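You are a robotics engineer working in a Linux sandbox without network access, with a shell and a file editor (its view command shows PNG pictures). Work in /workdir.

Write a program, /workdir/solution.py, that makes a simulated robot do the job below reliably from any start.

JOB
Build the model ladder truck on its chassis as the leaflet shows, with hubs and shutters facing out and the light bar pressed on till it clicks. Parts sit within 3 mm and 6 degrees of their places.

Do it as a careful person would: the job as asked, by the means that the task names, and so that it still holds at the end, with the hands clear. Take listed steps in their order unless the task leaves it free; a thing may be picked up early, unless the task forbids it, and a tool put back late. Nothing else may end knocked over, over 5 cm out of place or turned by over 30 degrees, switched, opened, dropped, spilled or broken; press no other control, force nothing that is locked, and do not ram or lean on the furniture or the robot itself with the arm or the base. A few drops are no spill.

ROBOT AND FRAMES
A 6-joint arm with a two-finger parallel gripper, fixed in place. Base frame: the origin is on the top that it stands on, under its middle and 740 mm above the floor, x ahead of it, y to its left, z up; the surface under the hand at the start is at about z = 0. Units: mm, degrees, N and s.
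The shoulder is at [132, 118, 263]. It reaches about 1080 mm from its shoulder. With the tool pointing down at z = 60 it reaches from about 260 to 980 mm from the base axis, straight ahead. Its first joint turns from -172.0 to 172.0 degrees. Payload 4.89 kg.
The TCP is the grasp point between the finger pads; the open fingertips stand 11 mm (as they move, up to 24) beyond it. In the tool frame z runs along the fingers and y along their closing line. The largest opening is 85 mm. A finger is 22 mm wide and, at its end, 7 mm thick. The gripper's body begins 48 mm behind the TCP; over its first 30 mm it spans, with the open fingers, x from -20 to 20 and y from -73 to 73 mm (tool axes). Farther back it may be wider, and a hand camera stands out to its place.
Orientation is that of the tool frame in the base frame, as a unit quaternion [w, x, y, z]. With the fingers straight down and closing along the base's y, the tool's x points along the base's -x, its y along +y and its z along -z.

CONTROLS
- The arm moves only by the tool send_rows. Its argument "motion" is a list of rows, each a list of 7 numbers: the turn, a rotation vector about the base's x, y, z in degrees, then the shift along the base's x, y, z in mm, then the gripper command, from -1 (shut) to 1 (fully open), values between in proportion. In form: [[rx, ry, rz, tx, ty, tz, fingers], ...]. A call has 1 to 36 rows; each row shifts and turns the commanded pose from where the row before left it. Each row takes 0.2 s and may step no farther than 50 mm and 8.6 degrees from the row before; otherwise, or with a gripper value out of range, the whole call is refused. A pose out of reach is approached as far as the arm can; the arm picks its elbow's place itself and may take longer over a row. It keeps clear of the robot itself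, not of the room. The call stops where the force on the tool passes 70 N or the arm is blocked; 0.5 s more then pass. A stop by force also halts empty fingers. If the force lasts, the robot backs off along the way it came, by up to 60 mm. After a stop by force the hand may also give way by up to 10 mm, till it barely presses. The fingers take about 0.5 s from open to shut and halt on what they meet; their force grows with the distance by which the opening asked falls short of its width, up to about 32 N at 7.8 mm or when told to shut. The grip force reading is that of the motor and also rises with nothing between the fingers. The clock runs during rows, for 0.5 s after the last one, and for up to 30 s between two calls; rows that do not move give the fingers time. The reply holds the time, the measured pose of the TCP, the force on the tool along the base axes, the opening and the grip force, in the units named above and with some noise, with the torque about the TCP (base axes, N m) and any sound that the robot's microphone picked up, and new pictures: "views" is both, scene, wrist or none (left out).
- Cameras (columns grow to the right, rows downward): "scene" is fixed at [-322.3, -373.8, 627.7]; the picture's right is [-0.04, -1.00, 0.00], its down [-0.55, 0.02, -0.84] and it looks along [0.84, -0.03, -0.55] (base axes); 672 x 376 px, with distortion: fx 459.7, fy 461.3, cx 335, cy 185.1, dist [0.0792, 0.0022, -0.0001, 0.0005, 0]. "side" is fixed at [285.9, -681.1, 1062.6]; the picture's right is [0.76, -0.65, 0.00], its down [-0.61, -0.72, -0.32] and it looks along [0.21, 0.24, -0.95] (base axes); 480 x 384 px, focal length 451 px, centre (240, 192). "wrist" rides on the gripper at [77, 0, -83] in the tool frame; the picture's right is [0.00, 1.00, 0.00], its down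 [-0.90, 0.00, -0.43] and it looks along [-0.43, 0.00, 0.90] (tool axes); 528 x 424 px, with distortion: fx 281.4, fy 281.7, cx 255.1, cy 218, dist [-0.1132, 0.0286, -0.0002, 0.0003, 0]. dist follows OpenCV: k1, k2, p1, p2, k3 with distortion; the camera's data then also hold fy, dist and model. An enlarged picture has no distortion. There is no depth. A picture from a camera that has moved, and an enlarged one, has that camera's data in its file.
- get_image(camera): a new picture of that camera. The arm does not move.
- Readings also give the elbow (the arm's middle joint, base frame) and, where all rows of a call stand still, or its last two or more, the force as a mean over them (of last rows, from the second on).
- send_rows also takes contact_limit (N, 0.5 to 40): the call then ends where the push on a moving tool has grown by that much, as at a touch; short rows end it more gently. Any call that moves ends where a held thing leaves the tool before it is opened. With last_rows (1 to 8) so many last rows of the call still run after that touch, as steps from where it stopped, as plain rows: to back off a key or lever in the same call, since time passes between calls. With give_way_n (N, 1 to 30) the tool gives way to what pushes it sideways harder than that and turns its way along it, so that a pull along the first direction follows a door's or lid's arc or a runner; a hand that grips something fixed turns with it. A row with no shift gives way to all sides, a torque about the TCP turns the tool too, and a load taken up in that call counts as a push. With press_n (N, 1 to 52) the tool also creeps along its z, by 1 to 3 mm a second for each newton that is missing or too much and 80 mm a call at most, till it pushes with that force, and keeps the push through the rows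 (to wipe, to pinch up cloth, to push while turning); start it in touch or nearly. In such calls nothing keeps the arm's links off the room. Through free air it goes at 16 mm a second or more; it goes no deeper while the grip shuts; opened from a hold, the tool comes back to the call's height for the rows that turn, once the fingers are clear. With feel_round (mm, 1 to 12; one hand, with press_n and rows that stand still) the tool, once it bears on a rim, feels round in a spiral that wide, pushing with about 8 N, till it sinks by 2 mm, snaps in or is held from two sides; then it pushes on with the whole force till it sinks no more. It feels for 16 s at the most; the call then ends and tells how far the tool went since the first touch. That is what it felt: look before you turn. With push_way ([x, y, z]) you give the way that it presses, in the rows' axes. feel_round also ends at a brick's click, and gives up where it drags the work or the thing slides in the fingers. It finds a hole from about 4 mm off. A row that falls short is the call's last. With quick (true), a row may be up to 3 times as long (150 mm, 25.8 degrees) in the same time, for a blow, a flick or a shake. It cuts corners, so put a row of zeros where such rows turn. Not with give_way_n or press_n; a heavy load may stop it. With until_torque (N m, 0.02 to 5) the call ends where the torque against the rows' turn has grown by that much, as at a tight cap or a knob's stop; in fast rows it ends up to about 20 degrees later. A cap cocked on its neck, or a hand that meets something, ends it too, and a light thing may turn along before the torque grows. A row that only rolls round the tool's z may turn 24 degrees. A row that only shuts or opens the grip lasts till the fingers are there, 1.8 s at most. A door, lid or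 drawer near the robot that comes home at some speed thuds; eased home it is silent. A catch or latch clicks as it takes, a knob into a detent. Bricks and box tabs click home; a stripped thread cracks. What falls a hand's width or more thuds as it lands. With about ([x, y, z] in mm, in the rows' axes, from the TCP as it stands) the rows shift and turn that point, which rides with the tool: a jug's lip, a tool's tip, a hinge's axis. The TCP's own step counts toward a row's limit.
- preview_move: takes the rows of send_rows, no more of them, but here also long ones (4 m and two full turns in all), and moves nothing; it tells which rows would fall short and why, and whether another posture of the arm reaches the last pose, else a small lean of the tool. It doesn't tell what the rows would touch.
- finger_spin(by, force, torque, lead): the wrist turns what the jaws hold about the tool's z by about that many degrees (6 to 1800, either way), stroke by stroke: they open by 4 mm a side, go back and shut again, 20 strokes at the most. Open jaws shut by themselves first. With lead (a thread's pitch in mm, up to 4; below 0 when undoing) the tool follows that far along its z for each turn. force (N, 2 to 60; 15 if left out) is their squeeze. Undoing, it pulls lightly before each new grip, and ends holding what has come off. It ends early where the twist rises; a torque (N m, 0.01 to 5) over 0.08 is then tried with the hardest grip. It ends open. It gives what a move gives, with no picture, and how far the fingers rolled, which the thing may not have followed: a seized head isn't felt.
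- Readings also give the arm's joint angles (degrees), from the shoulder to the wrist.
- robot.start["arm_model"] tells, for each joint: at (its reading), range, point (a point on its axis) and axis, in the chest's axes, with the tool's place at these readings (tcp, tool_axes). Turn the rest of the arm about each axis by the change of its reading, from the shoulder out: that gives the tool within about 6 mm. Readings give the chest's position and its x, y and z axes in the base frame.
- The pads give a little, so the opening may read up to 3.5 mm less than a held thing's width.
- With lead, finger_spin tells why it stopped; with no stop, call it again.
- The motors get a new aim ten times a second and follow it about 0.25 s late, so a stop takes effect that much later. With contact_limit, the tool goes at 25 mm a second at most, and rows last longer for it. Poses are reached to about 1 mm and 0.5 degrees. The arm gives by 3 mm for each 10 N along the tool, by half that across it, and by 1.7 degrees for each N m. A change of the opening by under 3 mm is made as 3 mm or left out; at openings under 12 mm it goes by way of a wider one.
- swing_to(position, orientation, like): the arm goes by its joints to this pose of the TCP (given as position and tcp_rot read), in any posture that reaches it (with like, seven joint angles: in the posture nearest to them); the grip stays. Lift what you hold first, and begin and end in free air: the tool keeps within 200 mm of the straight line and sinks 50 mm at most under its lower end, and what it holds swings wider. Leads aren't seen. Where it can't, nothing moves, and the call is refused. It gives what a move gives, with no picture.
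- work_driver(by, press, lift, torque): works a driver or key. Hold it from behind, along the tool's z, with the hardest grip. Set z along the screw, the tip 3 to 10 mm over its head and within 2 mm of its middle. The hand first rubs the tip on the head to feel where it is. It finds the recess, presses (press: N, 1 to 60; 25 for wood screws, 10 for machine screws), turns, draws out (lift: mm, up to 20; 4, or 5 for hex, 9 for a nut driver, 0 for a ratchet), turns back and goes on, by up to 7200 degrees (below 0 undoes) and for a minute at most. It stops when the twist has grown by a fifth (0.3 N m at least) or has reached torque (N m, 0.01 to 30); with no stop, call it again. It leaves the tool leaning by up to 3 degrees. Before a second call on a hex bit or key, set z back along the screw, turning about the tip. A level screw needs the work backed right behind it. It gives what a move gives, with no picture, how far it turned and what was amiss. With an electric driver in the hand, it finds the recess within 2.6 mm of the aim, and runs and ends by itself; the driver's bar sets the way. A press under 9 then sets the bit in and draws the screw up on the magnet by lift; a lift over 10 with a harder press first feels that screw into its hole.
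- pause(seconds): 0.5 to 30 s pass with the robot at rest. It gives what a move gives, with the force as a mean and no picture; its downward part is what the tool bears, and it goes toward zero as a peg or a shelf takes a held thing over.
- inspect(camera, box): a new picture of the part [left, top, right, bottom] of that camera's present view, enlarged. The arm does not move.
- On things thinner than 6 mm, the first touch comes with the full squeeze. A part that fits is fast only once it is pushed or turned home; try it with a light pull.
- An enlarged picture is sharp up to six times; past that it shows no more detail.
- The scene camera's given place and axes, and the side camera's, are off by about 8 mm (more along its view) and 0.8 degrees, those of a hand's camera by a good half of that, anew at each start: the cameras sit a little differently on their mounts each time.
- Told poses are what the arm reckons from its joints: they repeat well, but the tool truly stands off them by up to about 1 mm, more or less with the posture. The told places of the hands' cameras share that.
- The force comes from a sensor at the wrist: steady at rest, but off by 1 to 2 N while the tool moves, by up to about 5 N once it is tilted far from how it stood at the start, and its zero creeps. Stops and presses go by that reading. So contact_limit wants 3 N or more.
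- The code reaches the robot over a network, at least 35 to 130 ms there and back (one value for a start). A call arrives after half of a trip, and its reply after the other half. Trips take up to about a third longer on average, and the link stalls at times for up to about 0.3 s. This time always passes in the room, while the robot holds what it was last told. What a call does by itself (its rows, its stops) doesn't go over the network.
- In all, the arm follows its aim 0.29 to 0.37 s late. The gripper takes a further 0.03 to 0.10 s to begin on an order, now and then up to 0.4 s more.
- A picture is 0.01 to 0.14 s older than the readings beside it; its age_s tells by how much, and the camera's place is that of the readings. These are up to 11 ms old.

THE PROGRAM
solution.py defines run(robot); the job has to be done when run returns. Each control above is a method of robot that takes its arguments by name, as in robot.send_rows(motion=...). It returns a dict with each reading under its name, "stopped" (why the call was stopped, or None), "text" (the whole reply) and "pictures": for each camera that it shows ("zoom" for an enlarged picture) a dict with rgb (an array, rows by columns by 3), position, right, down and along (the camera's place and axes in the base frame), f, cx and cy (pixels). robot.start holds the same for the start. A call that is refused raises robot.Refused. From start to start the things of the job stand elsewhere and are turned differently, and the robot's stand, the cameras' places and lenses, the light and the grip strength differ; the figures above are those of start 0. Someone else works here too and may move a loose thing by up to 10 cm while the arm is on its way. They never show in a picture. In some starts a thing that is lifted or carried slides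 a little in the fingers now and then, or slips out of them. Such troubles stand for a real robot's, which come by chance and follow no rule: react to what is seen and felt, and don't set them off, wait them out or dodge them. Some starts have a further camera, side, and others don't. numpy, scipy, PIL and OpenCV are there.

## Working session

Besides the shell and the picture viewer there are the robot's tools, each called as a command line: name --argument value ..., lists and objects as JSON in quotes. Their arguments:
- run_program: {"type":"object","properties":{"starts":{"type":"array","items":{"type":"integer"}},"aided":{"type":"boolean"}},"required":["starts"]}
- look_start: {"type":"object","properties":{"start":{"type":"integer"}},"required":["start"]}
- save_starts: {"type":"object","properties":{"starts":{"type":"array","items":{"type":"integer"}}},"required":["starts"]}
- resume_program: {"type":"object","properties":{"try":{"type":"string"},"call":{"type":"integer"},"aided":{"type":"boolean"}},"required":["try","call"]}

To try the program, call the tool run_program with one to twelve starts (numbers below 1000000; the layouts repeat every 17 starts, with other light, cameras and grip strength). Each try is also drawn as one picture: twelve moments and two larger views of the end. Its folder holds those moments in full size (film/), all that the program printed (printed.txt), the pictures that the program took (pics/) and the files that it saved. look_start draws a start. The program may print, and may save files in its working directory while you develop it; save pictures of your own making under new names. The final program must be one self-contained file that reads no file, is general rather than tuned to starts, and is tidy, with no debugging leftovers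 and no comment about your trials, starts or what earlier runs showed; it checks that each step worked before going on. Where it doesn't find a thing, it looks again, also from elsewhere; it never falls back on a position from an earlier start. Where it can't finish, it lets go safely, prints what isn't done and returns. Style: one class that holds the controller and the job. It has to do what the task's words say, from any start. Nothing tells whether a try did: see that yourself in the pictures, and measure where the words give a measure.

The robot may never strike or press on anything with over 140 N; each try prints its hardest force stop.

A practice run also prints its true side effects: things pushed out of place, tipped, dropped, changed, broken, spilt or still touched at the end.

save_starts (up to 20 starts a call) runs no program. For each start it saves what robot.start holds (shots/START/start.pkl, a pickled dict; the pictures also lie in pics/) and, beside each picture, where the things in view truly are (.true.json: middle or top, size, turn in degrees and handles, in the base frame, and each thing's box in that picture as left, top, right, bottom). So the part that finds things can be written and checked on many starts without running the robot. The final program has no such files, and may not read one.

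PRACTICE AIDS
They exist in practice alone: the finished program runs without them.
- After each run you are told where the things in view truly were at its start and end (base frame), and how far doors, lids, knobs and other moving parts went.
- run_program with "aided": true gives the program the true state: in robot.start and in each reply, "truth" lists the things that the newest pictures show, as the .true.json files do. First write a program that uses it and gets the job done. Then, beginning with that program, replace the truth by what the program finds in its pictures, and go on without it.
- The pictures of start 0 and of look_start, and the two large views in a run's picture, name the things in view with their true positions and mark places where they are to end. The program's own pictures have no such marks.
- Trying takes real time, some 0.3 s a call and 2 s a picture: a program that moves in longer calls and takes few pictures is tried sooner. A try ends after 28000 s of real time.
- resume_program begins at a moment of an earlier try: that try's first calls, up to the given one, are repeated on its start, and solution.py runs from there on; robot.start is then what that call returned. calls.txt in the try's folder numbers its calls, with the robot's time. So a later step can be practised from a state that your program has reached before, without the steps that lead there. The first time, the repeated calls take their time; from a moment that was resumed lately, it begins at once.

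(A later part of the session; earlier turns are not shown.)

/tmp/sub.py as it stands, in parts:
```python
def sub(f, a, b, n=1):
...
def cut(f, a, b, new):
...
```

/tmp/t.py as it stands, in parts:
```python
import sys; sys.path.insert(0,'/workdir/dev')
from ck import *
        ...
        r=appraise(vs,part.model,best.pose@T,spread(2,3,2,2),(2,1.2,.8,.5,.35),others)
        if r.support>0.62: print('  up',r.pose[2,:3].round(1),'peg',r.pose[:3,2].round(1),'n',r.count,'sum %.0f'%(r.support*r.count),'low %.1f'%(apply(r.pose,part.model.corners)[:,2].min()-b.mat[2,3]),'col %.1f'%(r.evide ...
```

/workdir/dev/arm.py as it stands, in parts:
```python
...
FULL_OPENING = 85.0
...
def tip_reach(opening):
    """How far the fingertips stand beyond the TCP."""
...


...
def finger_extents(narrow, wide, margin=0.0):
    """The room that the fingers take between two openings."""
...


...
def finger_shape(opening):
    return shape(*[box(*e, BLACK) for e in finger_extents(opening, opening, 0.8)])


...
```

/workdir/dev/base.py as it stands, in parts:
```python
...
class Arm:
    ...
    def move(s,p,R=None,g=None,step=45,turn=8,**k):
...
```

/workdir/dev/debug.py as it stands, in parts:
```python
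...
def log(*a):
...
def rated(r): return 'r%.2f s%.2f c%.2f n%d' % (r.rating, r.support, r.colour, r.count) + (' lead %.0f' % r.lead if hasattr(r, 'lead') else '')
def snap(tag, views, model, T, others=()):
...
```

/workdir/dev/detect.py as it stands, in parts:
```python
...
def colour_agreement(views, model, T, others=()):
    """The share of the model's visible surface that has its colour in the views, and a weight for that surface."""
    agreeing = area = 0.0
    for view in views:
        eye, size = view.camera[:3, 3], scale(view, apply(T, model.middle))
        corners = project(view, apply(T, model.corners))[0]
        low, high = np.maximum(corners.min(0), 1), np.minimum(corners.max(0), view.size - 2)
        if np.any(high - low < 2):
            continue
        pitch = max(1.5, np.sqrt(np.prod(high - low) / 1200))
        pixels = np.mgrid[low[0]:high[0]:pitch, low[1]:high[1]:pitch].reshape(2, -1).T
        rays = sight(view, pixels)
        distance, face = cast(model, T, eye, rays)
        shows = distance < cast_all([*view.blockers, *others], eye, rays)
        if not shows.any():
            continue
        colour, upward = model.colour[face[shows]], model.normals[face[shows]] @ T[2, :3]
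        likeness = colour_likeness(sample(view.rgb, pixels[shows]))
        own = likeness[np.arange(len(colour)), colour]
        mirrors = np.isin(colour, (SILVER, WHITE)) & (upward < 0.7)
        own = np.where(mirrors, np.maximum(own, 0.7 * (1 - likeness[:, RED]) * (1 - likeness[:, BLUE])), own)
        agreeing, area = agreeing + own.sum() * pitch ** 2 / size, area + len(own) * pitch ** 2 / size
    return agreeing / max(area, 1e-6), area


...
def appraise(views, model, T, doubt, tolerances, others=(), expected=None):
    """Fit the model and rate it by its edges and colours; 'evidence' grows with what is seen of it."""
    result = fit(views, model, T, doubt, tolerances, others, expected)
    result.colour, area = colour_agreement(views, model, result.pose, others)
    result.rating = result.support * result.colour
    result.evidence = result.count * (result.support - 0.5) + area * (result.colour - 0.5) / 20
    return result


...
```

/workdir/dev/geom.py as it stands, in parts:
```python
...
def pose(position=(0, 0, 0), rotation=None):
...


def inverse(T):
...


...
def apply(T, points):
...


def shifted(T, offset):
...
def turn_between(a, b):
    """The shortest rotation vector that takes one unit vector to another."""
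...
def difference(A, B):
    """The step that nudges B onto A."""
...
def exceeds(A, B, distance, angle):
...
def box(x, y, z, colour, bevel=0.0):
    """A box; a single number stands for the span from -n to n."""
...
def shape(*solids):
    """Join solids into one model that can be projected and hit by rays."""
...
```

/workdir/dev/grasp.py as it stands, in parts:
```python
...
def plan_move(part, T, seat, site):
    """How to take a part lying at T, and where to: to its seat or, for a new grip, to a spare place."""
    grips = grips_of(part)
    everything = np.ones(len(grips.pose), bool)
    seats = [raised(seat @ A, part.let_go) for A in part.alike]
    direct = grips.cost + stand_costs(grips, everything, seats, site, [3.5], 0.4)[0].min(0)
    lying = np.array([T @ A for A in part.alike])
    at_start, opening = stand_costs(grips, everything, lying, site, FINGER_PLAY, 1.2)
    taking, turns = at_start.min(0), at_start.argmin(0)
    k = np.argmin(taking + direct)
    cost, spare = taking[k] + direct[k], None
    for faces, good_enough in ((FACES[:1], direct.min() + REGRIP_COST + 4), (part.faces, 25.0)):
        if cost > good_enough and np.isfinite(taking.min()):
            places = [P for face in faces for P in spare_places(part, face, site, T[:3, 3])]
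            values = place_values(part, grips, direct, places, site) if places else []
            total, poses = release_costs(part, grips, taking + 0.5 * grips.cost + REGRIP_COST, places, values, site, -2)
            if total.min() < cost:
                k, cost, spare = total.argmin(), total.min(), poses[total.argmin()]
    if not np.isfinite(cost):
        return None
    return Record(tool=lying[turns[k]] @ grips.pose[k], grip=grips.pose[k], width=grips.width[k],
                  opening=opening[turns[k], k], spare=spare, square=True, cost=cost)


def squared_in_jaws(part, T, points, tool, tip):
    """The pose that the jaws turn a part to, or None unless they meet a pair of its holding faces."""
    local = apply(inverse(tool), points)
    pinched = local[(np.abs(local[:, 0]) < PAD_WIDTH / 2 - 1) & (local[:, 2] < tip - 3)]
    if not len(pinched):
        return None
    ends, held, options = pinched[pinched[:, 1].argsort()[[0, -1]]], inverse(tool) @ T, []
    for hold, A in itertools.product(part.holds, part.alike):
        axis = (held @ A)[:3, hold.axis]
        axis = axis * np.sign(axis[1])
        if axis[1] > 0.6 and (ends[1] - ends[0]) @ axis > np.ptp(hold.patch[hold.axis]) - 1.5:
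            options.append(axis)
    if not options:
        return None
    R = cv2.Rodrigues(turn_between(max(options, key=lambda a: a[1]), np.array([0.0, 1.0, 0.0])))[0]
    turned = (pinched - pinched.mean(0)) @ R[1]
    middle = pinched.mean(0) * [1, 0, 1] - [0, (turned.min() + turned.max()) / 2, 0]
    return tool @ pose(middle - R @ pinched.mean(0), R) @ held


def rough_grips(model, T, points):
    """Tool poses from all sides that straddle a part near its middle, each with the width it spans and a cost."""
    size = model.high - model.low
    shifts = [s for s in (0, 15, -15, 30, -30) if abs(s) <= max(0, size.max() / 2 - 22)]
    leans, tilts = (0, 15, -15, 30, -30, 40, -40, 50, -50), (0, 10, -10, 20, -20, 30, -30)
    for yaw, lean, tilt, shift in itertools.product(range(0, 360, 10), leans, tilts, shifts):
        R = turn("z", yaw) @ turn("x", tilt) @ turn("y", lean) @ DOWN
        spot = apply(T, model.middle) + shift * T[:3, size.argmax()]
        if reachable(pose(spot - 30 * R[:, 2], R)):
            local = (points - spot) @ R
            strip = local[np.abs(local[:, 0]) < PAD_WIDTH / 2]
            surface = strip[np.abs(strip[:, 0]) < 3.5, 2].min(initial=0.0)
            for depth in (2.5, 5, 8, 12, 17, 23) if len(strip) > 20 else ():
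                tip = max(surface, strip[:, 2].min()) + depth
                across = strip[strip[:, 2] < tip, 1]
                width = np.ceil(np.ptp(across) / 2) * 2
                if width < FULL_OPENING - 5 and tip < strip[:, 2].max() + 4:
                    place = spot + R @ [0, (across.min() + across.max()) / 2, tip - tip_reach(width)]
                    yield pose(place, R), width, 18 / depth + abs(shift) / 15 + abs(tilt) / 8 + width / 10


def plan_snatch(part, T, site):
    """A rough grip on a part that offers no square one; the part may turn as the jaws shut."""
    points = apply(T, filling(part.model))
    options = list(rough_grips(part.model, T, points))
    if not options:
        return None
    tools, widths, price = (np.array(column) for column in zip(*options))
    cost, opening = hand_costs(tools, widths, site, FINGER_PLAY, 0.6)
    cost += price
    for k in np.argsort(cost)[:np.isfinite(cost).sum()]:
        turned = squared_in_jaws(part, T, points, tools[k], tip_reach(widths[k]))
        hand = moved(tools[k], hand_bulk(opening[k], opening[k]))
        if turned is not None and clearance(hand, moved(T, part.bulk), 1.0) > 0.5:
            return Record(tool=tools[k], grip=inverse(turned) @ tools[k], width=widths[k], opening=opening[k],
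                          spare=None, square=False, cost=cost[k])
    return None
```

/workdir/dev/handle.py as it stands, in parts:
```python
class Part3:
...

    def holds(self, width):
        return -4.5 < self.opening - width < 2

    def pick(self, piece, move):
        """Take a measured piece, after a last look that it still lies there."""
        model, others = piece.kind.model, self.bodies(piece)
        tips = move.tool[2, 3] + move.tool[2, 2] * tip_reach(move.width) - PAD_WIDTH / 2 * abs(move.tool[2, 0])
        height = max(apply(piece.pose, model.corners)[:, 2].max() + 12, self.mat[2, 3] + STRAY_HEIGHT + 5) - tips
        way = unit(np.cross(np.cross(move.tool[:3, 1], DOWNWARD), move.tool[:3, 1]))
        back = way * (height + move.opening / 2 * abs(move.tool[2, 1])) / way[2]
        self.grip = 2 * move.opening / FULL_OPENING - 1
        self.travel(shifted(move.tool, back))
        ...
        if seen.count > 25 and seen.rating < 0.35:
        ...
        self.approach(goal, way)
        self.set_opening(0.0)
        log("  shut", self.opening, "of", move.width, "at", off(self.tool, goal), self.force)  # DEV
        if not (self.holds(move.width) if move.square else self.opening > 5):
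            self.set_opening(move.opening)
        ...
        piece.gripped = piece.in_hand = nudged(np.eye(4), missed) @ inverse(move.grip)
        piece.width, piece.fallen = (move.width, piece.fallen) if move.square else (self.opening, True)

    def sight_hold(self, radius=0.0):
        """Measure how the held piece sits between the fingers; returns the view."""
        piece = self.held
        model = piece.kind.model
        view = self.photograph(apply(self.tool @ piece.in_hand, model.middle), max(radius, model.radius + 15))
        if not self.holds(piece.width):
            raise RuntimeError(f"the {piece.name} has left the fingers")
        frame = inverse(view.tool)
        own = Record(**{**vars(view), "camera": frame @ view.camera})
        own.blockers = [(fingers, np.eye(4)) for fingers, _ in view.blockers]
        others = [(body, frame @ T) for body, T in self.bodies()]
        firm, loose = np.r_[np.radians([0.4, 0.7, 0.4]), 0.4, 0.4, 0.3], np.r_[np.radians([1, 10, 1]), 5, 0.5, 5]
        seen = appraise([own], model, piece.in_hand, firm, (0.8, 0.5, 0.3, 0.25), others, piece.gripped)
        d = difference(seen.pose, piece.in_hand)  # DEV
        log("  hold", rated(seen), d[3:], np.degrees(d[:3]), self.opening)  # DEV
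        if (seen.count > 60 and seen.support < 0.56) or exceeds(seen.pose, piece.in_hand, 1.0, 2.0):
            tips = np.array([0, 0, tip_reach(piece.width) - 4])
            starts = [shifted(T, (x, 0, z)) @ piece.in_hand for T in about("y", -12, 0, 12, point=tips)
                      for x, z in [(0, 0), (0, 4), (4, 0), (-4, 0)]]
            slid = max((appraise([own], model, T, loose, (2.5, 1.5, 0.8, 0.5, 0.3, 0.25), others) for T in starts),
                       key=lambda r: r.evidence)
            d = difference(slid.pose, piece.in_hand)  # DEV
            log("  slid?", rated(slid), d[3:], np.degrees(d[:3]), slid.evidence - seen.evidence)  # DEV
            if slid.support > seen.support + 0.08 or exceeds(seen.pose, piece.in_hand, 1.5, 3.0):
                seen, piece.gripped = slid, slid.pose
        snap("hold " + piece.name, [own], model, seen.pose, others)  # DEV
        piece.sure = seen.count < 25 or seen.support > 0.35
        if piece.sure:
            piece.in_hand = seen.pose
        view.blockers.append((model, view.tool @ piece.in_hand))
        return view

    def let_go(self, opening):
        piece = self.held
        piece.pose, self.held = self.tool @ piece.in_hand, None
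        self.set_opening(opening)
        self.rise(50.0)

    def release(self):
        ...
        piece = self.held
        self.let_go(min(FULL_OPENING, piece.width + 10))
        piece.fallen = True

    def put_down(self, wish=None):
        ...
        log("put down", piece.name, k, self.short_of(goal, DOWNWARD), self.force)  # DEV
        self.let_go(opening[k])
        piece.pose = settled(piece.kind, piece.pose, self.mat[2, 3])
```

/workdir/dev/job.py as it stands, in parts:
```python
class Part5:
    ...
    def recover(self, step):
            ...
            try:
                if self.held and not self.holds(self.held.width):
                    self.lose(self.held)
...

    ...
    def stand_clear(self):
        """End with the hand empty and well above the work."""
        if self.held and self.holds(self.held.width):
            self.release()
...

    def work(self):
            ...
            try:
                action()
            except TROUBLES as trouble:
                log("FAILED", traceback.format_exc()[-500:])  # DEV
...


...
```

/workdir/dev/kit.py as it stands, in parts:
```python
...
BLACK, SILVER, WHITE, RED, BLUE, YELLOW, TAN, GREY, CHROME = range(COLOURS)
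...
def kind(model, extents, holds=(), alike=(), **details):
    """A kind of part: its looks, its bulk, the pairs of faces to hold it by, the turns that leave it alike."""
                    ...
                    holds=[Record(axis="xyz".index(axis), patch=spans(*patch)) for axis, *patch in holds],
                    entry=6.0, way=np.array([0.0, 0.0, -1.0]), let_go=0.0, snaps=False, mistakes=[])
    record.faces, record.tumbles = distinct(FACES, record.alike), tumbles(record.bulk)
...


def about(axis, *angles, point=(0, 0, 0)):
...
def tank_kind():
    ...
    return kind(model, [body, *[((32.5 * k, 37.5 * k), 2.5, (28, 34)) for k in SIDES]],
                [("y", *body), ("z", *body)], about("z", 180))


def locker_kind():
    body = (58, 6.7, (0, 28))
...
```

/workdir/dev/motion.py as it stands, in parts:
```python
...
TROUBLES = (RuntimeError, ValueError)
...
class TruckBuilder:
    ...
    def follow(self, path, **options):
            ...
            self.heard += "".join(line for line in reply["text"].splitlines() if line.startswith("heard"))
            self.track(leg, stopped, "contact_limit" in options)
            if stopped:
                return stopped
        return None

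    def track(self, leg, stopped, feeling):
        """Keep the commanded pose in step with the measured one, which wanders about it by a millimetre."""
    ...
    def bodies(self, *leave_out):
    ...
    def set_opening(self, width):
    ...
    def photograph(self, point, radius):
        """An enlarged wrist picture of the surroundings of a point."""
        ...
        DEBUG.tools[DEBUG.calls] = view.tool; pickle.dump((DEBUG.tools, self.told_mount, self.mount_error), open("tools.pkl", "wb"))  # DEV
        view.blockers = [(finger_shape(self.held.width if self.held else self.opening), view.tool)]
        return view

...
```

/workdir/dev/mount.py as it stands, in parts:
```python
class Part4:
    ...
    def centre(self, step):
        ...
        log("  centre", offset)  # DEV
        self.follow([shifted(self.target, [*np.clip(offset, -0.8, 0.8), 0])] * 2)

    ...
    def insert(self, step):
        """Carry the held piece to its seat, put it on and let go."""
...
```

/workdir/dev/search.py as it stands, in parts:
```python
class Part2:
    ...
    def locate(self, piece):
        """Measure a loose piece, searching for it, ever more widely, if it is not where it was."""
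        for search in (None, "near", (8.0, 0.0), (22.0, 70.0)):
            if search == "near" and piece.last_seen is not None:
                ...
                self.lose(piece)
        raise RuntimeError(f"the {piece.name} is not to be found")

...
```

```bash
cd /workdir; cat > /tmp/e.py <<'E'
import sys; sys.path.insert(0,'/workdir/dev')
from sub import *
# evidence
sub('detect.py','''        pitch = max(1.5, np.sqrt(np.prod(high - low) / 1200))
        pixels = np.mgrid[low[0]:high[0]:pitch, low[1]:high[1]:pitch].reshape(2, -1).T
''','''        pitch = max(1, round(np.sqrt(np.prod(np.sort(model.high - model.low)[1:])) * size / 26))
        low = np.ceil(low / pitch) * pitch
        pixels = np.mgrid[low[0]:high[0]:pitch, low[1]:high[1]:pitch].reshape(2, -1).T
''')
sub('detect.py','''        if np.any(high - low < 2):
            continue
        pitch =''','''        pitch =''')
sub('detect.py','''        pixels = np.mgrid[low[0]:high[0]:pitch''','''        if np.any(high <= low):
            continue
        pixels = np.mgrid[low[0]:high[0]:pitch''')
sub('detect.py','result.count * (result.support - 0.5) + area * (result.colour - 0.5) / 20','result.count * (result.support - 0.4) - area * (1 - result.colour) / 20')
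sub('detect.py',"'evidence' grows with what is seen of it.","'evidence' serves to compare poses.")
# palm
sub('arm.py','''    return shape(*[box(*e, BLACK) for e in finger_extents(opening, opening, 0.8)])''','''    """What the hand hides from its camera."""
    extents = [*finger_extents(opening, opening, 0.8), (20, 40, (-78, -48)), (38, 45, (-150, -70))]
    return shape(*[box(*e, BLACK) for e in extents])''')
sub('motion.py','finger_shape(self.held.width if self.held else self.opening)','finger_shape(self.opening)')
# gentle grip
sub('kit.py','let_go=0.0, snaps=False,','let_go=0.0, squeeze=5.3, snaps=False,')
sub('kit.py','''                [("y", *body), ("z", *body)], about("z", 180))


def locker''','''                [("y", *body), ("z", *body)], about("z", 180), squeeze=3.8)


def locker''')
sub('grasp.py','shifts = [s for s in (0, 15, -15, 30, -30) if abs(s) <= max(0, size.max() / 2 - 22)]','shifts = (0, 15, -15) if size.max() > 100 else (0,)')
sub('grasp.py','''"""The pose that the jaws turn a part to, or None unless they meet a pair of its holding faces."""''','''"""The pose that the jaws turn a part to and its width there, or None unless they meet two holding faces."""''')
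sub('grasp.py','''        axis = axis * np.sign(axis[1])
        if axis[1] > 0.6 and (ends[1] - ends[0]) @ axis > np.ptp(hold.patch[hold.axis]) - 1.5:
            options.append(axis)
''','''        axis, width = axis * np.sign(axis[1]), np.ptp(hold.patch[hold.axis])
        if axis[1] > 0.6 and (ends[1] - ends[0]) @ axis > width - 1.5:
            options.append((axis, width))
''')
sub('grasp.py','''    R = cv2.Rodrigues(turn_between(max(options, key=lambda a: a[1]), np.array([0.0, 1.0, 0.0])))[0]
''','''    axis, width = max(options, key=lambda option: option[0][1])
    R = cv2.Rodrigues(turn_between(axis, np.array([0.0, 1.0, 0.0])))[0]
''')
sub('grasp.py','    return tool @ pose(middle - R @ pinched.mean(0), R) @ held\n','    return Record(pose=tool @ pose(middle - R @ pinched.mean(0), R) @ held, width=width)\n')
sub('grasp.py','''grip=inverse(turned) @ tools[k], width=widths[k], opening=opening[k],
                          spare=None,''','''grip=inverse(turned.pose) @ tools[k], width=turned.width, span=widths[k],
                          opening=opening[k], spare=None,''')
sub('grasp.py','''width=grips.width[k],
                  opening=opening[turns[k], k],''','''width=grips.width[k],
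                  span=grips.width[k], opening=opening[turns[k], k],''')
cut('handle.py','    def holds(','    def pick(','''    def pinch(self):
        """By how much the fingers are kept from the opening asked for."""
        return self.opening - (self.grip + 1) * FULL_OPENING / 2

    def squeeze(self, piece):
        """Shut the fingers in small steps until they press firmly; their full force would break a thin part."""
        while self.opening > piece.width - 4.5 and self.pinch() < piece.kind.squeeze - 1.2:
            self.set_opening(self.opening - piece.kind.squeeze)

    def holds(self, piece):
        return self.pinch() > 1.2 and self.opening > piece.width - 4.5

''')
sub('handle.py','''        self.set_opening(0.0)
        log("  shut", self.opening,''','''        piece.width = move.width
        self.set_opening(move.span + 0.3)
        self.squeeze(piece)
        log("  shut", self.opening, self.pinch(),''')
sub('handle.py','if not (self.holds(move.width) if move.square else self.opening > 5):','if not self.holds(piece) or (move.square and self.opening > move.width + 2):')
sub('handle.py','''        piece.width, piece.fallen = (move.width, piece.fallen) if move.square else (self.opening, True)
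''','''        piece.fallen = piece.fallen or not move.square
''')
cut('handle.py','    def sight_hold(','    def let_go(','''    def sight_hold(self, radius=0.0):
        """Measure how the held piece sits between the fingers, where it may have slid; returns the view."""
        piece = self.held
        model = piece.kind.model
        self.squeeze(piece)
        view = self.photograph(apply(self.tool @ piece.in_hand, model.middle), max(radius, model.radius + 15))
        if not self.holds(piece):
            raise RuntimeError(f"the {piece.name} has left the fingers")
        frame = inverse(view.tool)
        own = Record(**{**vars(view), "camera": frame @ view.camera})
        own.blockers = [(fingers, np.eye(4)) for fingers, _ in view.blockers]
        others = [(body, frame @ T) for body, T in self.bodies()]
        firm = np.r_[np.radians([0.4, 0.7, 0.4]), 0.4, 0.4, 0.3]
        seen = appraise([own], model, piece.in_hand, firm, (0.8, 0.5, 0.3, 0.25), others, piece.gripped)
        d = difference(seen.pose, piece.in_hand)  # DEV
        log("  hold", rated(seen), d[3:], np.degrees(d[:3]), self.opening)  # DEV
        tips, gain = np.array([0, 0, tip_reach(piece.width) - 4]), 0.9 if exceeds(seen.pose, piece.gripped, 1.2, 1.8) else 1.12
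        for angles, slack in (((0,), 1.2), ((-12, 0, 12), 10.0)):
            loose = np.r_[np.radians([0.8, slack, 0.8]), 4, 0.5, 4]
            starts = [shifted(T, (x, 0, z)) @ piece.in_hand for T in about("y", *angles, point=tips)
                      for x, z in [(0, 0), (0, 4), (4, 0), (-4, 0)]]
            slid = max((appraise([own], model, T, loose, (2.5, 1.5, 0.8, 0.5, 0.3, 0.25), others) for T in starts),
                       key=lambda r: r.evidence)
            if slid.support * slid.count > gain * seen.support * seen.count + 4 and slid.support > seen.support - 0.03:
                d = difference(slid.pose, piece.in_hand)  # DEV
                log("  slid", slack, "from s%.2f n%d to" % (seen.support, seen.count), rated(slid), d[3:], np.degrees(d[:3]))  # DEV
                seen, piece.gripped = slid, slid.pose
            gain = 1.12
        snap("hold " + piece.name, [own], model, seen.pose, others)  # DEV
        piece.sure = seen.count < 25 or seen.support > 0.35
        if piece.sure:
            piece.in_hand = seen.pose
        view.blockers.append((model, view.tool @ piece.in_hand))
        return view

''')
sub('handle.py','self.let_go(min(FULL_OPENING, piece.width + 10))','self.let_go(self.opening + 10)')
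sub('handle.py','        self.let_go(opening[k])','        self.let_go(max(opening[k], self.opening + 5))')
sub('job.py','not self.holds(self.held.width)','not self.holds(self.held)')
sub('job.py','self.held and self.holds(self.held.width)','self.held and self.holds(self.held)')
sub('mount.py','np.clip(offset, -0.8, 0.8)','np.clip(offset, -1.3, 1.3)')
# a slip ends the move with its own message
sub('motion.py','''            self.track(leg, stopped, "contact_limit" in options)
''','''            self.track(leg, stopped, "contact_limit" in options)
            if self.held and "left the tool" in str(stopped):
                raise RuntimeError(f"the {self.held.name} has slipped out of the fingers")
''')
# giving up on what is not to be found
sub('search.py','(None, "near", (8.0, 0.0), (22.0, 70.0))','(None, "near", (8.0, 0.0), (22.0, 70.0), (38.0, 30.0))')
sub('search.py','raise RuntimeError(f"the {piece.name} is not to be found")','raise LookupError(f"the {piece.name} is not to be found")')
sub('job.py','''                action()
            except TROUBLES as trouble:''','''                action()
            except (*TROUBLES, LookupError) as trouble:''')
E
python /tmp/e.py; python dev/build.py; python /tmp/t.py | head -12; sed -i "s/'col %.1f'%(r.evidence-r.count\*(r.support-.5))/'ev %.1f'%r.evidence/" /tmp/t.py; python /tmp/t.py;  python dev/t_far.py deck | grep "SNATCH\|NONE"
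```

```text
728 4
  up [0. 0. 1.] peg [ 0. -0.  1.] n 834 sum 645 low 0.5 col 49.7
  up [-0. -0.  1.] peg [ 0. -0.  1.] n 835 sum 647 low 0.5 col 49.8
  up [ 0. -0. -1.] peg [-0.  0. -1.] n 731 sum 580 low -5.5 col 38.8
  up [-0.  0. -1.] peg [-0.  0. -1.] n 729 sum 579 low -5.5 col 38.6
762 4
  up [-1.  0.  0.] peg [-0.5  0.9  0. ] n 673 sum 485 low 0.2 col 34.7
  up [ 1. -0.  0.] peg [-0.5  0.9  0. ] n 674 sum 487 low 0.3 col 34.8
  up [-1. -0.  0.] peg [ 0.5 -0.9  0. ] n 714 sum 523 low 0.2 col 38.7
  up [ 1.  0. -0.] peg [ 0.5 -0.9 -0. ] n 711 sum 521 low 0.2 col 37.7
728 4
  up [0. 0. 1.] peg [ 0. -0.  1.] n 834 sum 645 low 0.5 ev 277.8
  up [-0. -0.  1.] peg [ 0. -0.  1.] n 835 sum 647 low 0.5 ev 279.3
  up [ 0. -0. -1.] peg [-0.  0. -1.] n 731 sum 580 low -5.5 ev 253.2
  up [-0.  0. -1.] peg [-0.  0. -1.] n 729 sum 579 low -5.5 ev 252.9
762 4
  up [-1.  0.  0.] peg [-0.5  0.9  0. ] n 673 sum 485 low 0.2 ev 183.3
  up [ 1. -0.  0.] peg [-0.5  0.9  0. ] n 674 sum 487 low 0.3 ev 184.5
  up [-1. -0.  0.] peg [ 0.5 -0.9  0. ] n 714 sum 523 low 0.2 ev 205.0
  up [ 1.  0. -0.] peg [ 0.5 -0.9 -0. ] n 711 sum 521 low 0.2 ev 203.3
7 deck r1000 a87 [w58+26 tip [-2.  0.  3.] lean 30 SNATCH 23 tilt 0 dir [ 0. -1.  0.] 2s c12.7]
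11 deck r1059 a-70 [w58+27 tip [16. -0.  7.] lean 50 SNATCH 27 tilt 0 dir [-0.  1.  0.] 1s c15.1]
```

```bash
cd /workdir && ls && ls dev && wc -l dev/*.py solution.py
```

```text
dev
pics
runs
shots
solution.py
start0
arm.py
base.py
build.py
cal1.pkl
ck.py
dd.py
debug.py
detect.py
fit.py
fit_bar.pkl
fit_bell.pkl
fit_bumper.pkl
fit_deck.pkl
fit_floor.pkl
fit_house.pkl
fit_locker.pkl
fit_lower.pkl
fit_pivot.pkl
fit_rest.pkl
fit_roof.pkl
fit_shell.pkl
fit_tank.pkl
fit_upper.pkl
fit_wheel.pkl
geom.py
grasp.py
handle.py
job.py
kit.py
layouts.pkl
layouts.py
m_ch.py
m_p.py
meas.py
mont.py
motion.py
mount.py
pmodels.py
rect.py
rr.py
search.py
show.py
sub.py
sum.py
t.py
t_bell.py
t_far.py
t_mat.py
t_plan.py
x_inner.py
x_survey.py
x_track.py
   139 dev/arm.py
    93 dev/base.py
    17 dev/build.py
    20 dev/ck.py
    22 dev/dd.py
    51 dev/debug.py
   331 dev/detect.py
    70 dev/fit.py
   350 dev/geom.py
   227 dev/grasp.py
   143 dev/handle.py
   148 dev/job.py
   225 dev/kit.py
    30 dev/layouts.py
    19 dev/m_ch.py
    23 dev/m_p.py
    60 dev/meas.py
     8 dev/mont.py
   208 dev/motion.py
   190 dev/mount.py
    75 dev/pmodels.py
    19 dev/rect.py
    13 dev/rr.py
   192 dev/search.py
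     6 dev/show.py
     4 dev/sub.py
    10 dev/sum.py
    10 dev/t.py
    16 dev/t_bell.py
    31 dev/t_far.py
    10 dev/t_mat.py
    23 dev/t_plan.py
    18 dev/x_inner.py
    19 dev/x_survey.py
    15 dev/x_track.py
  2269 solution.py
  5104 total
```

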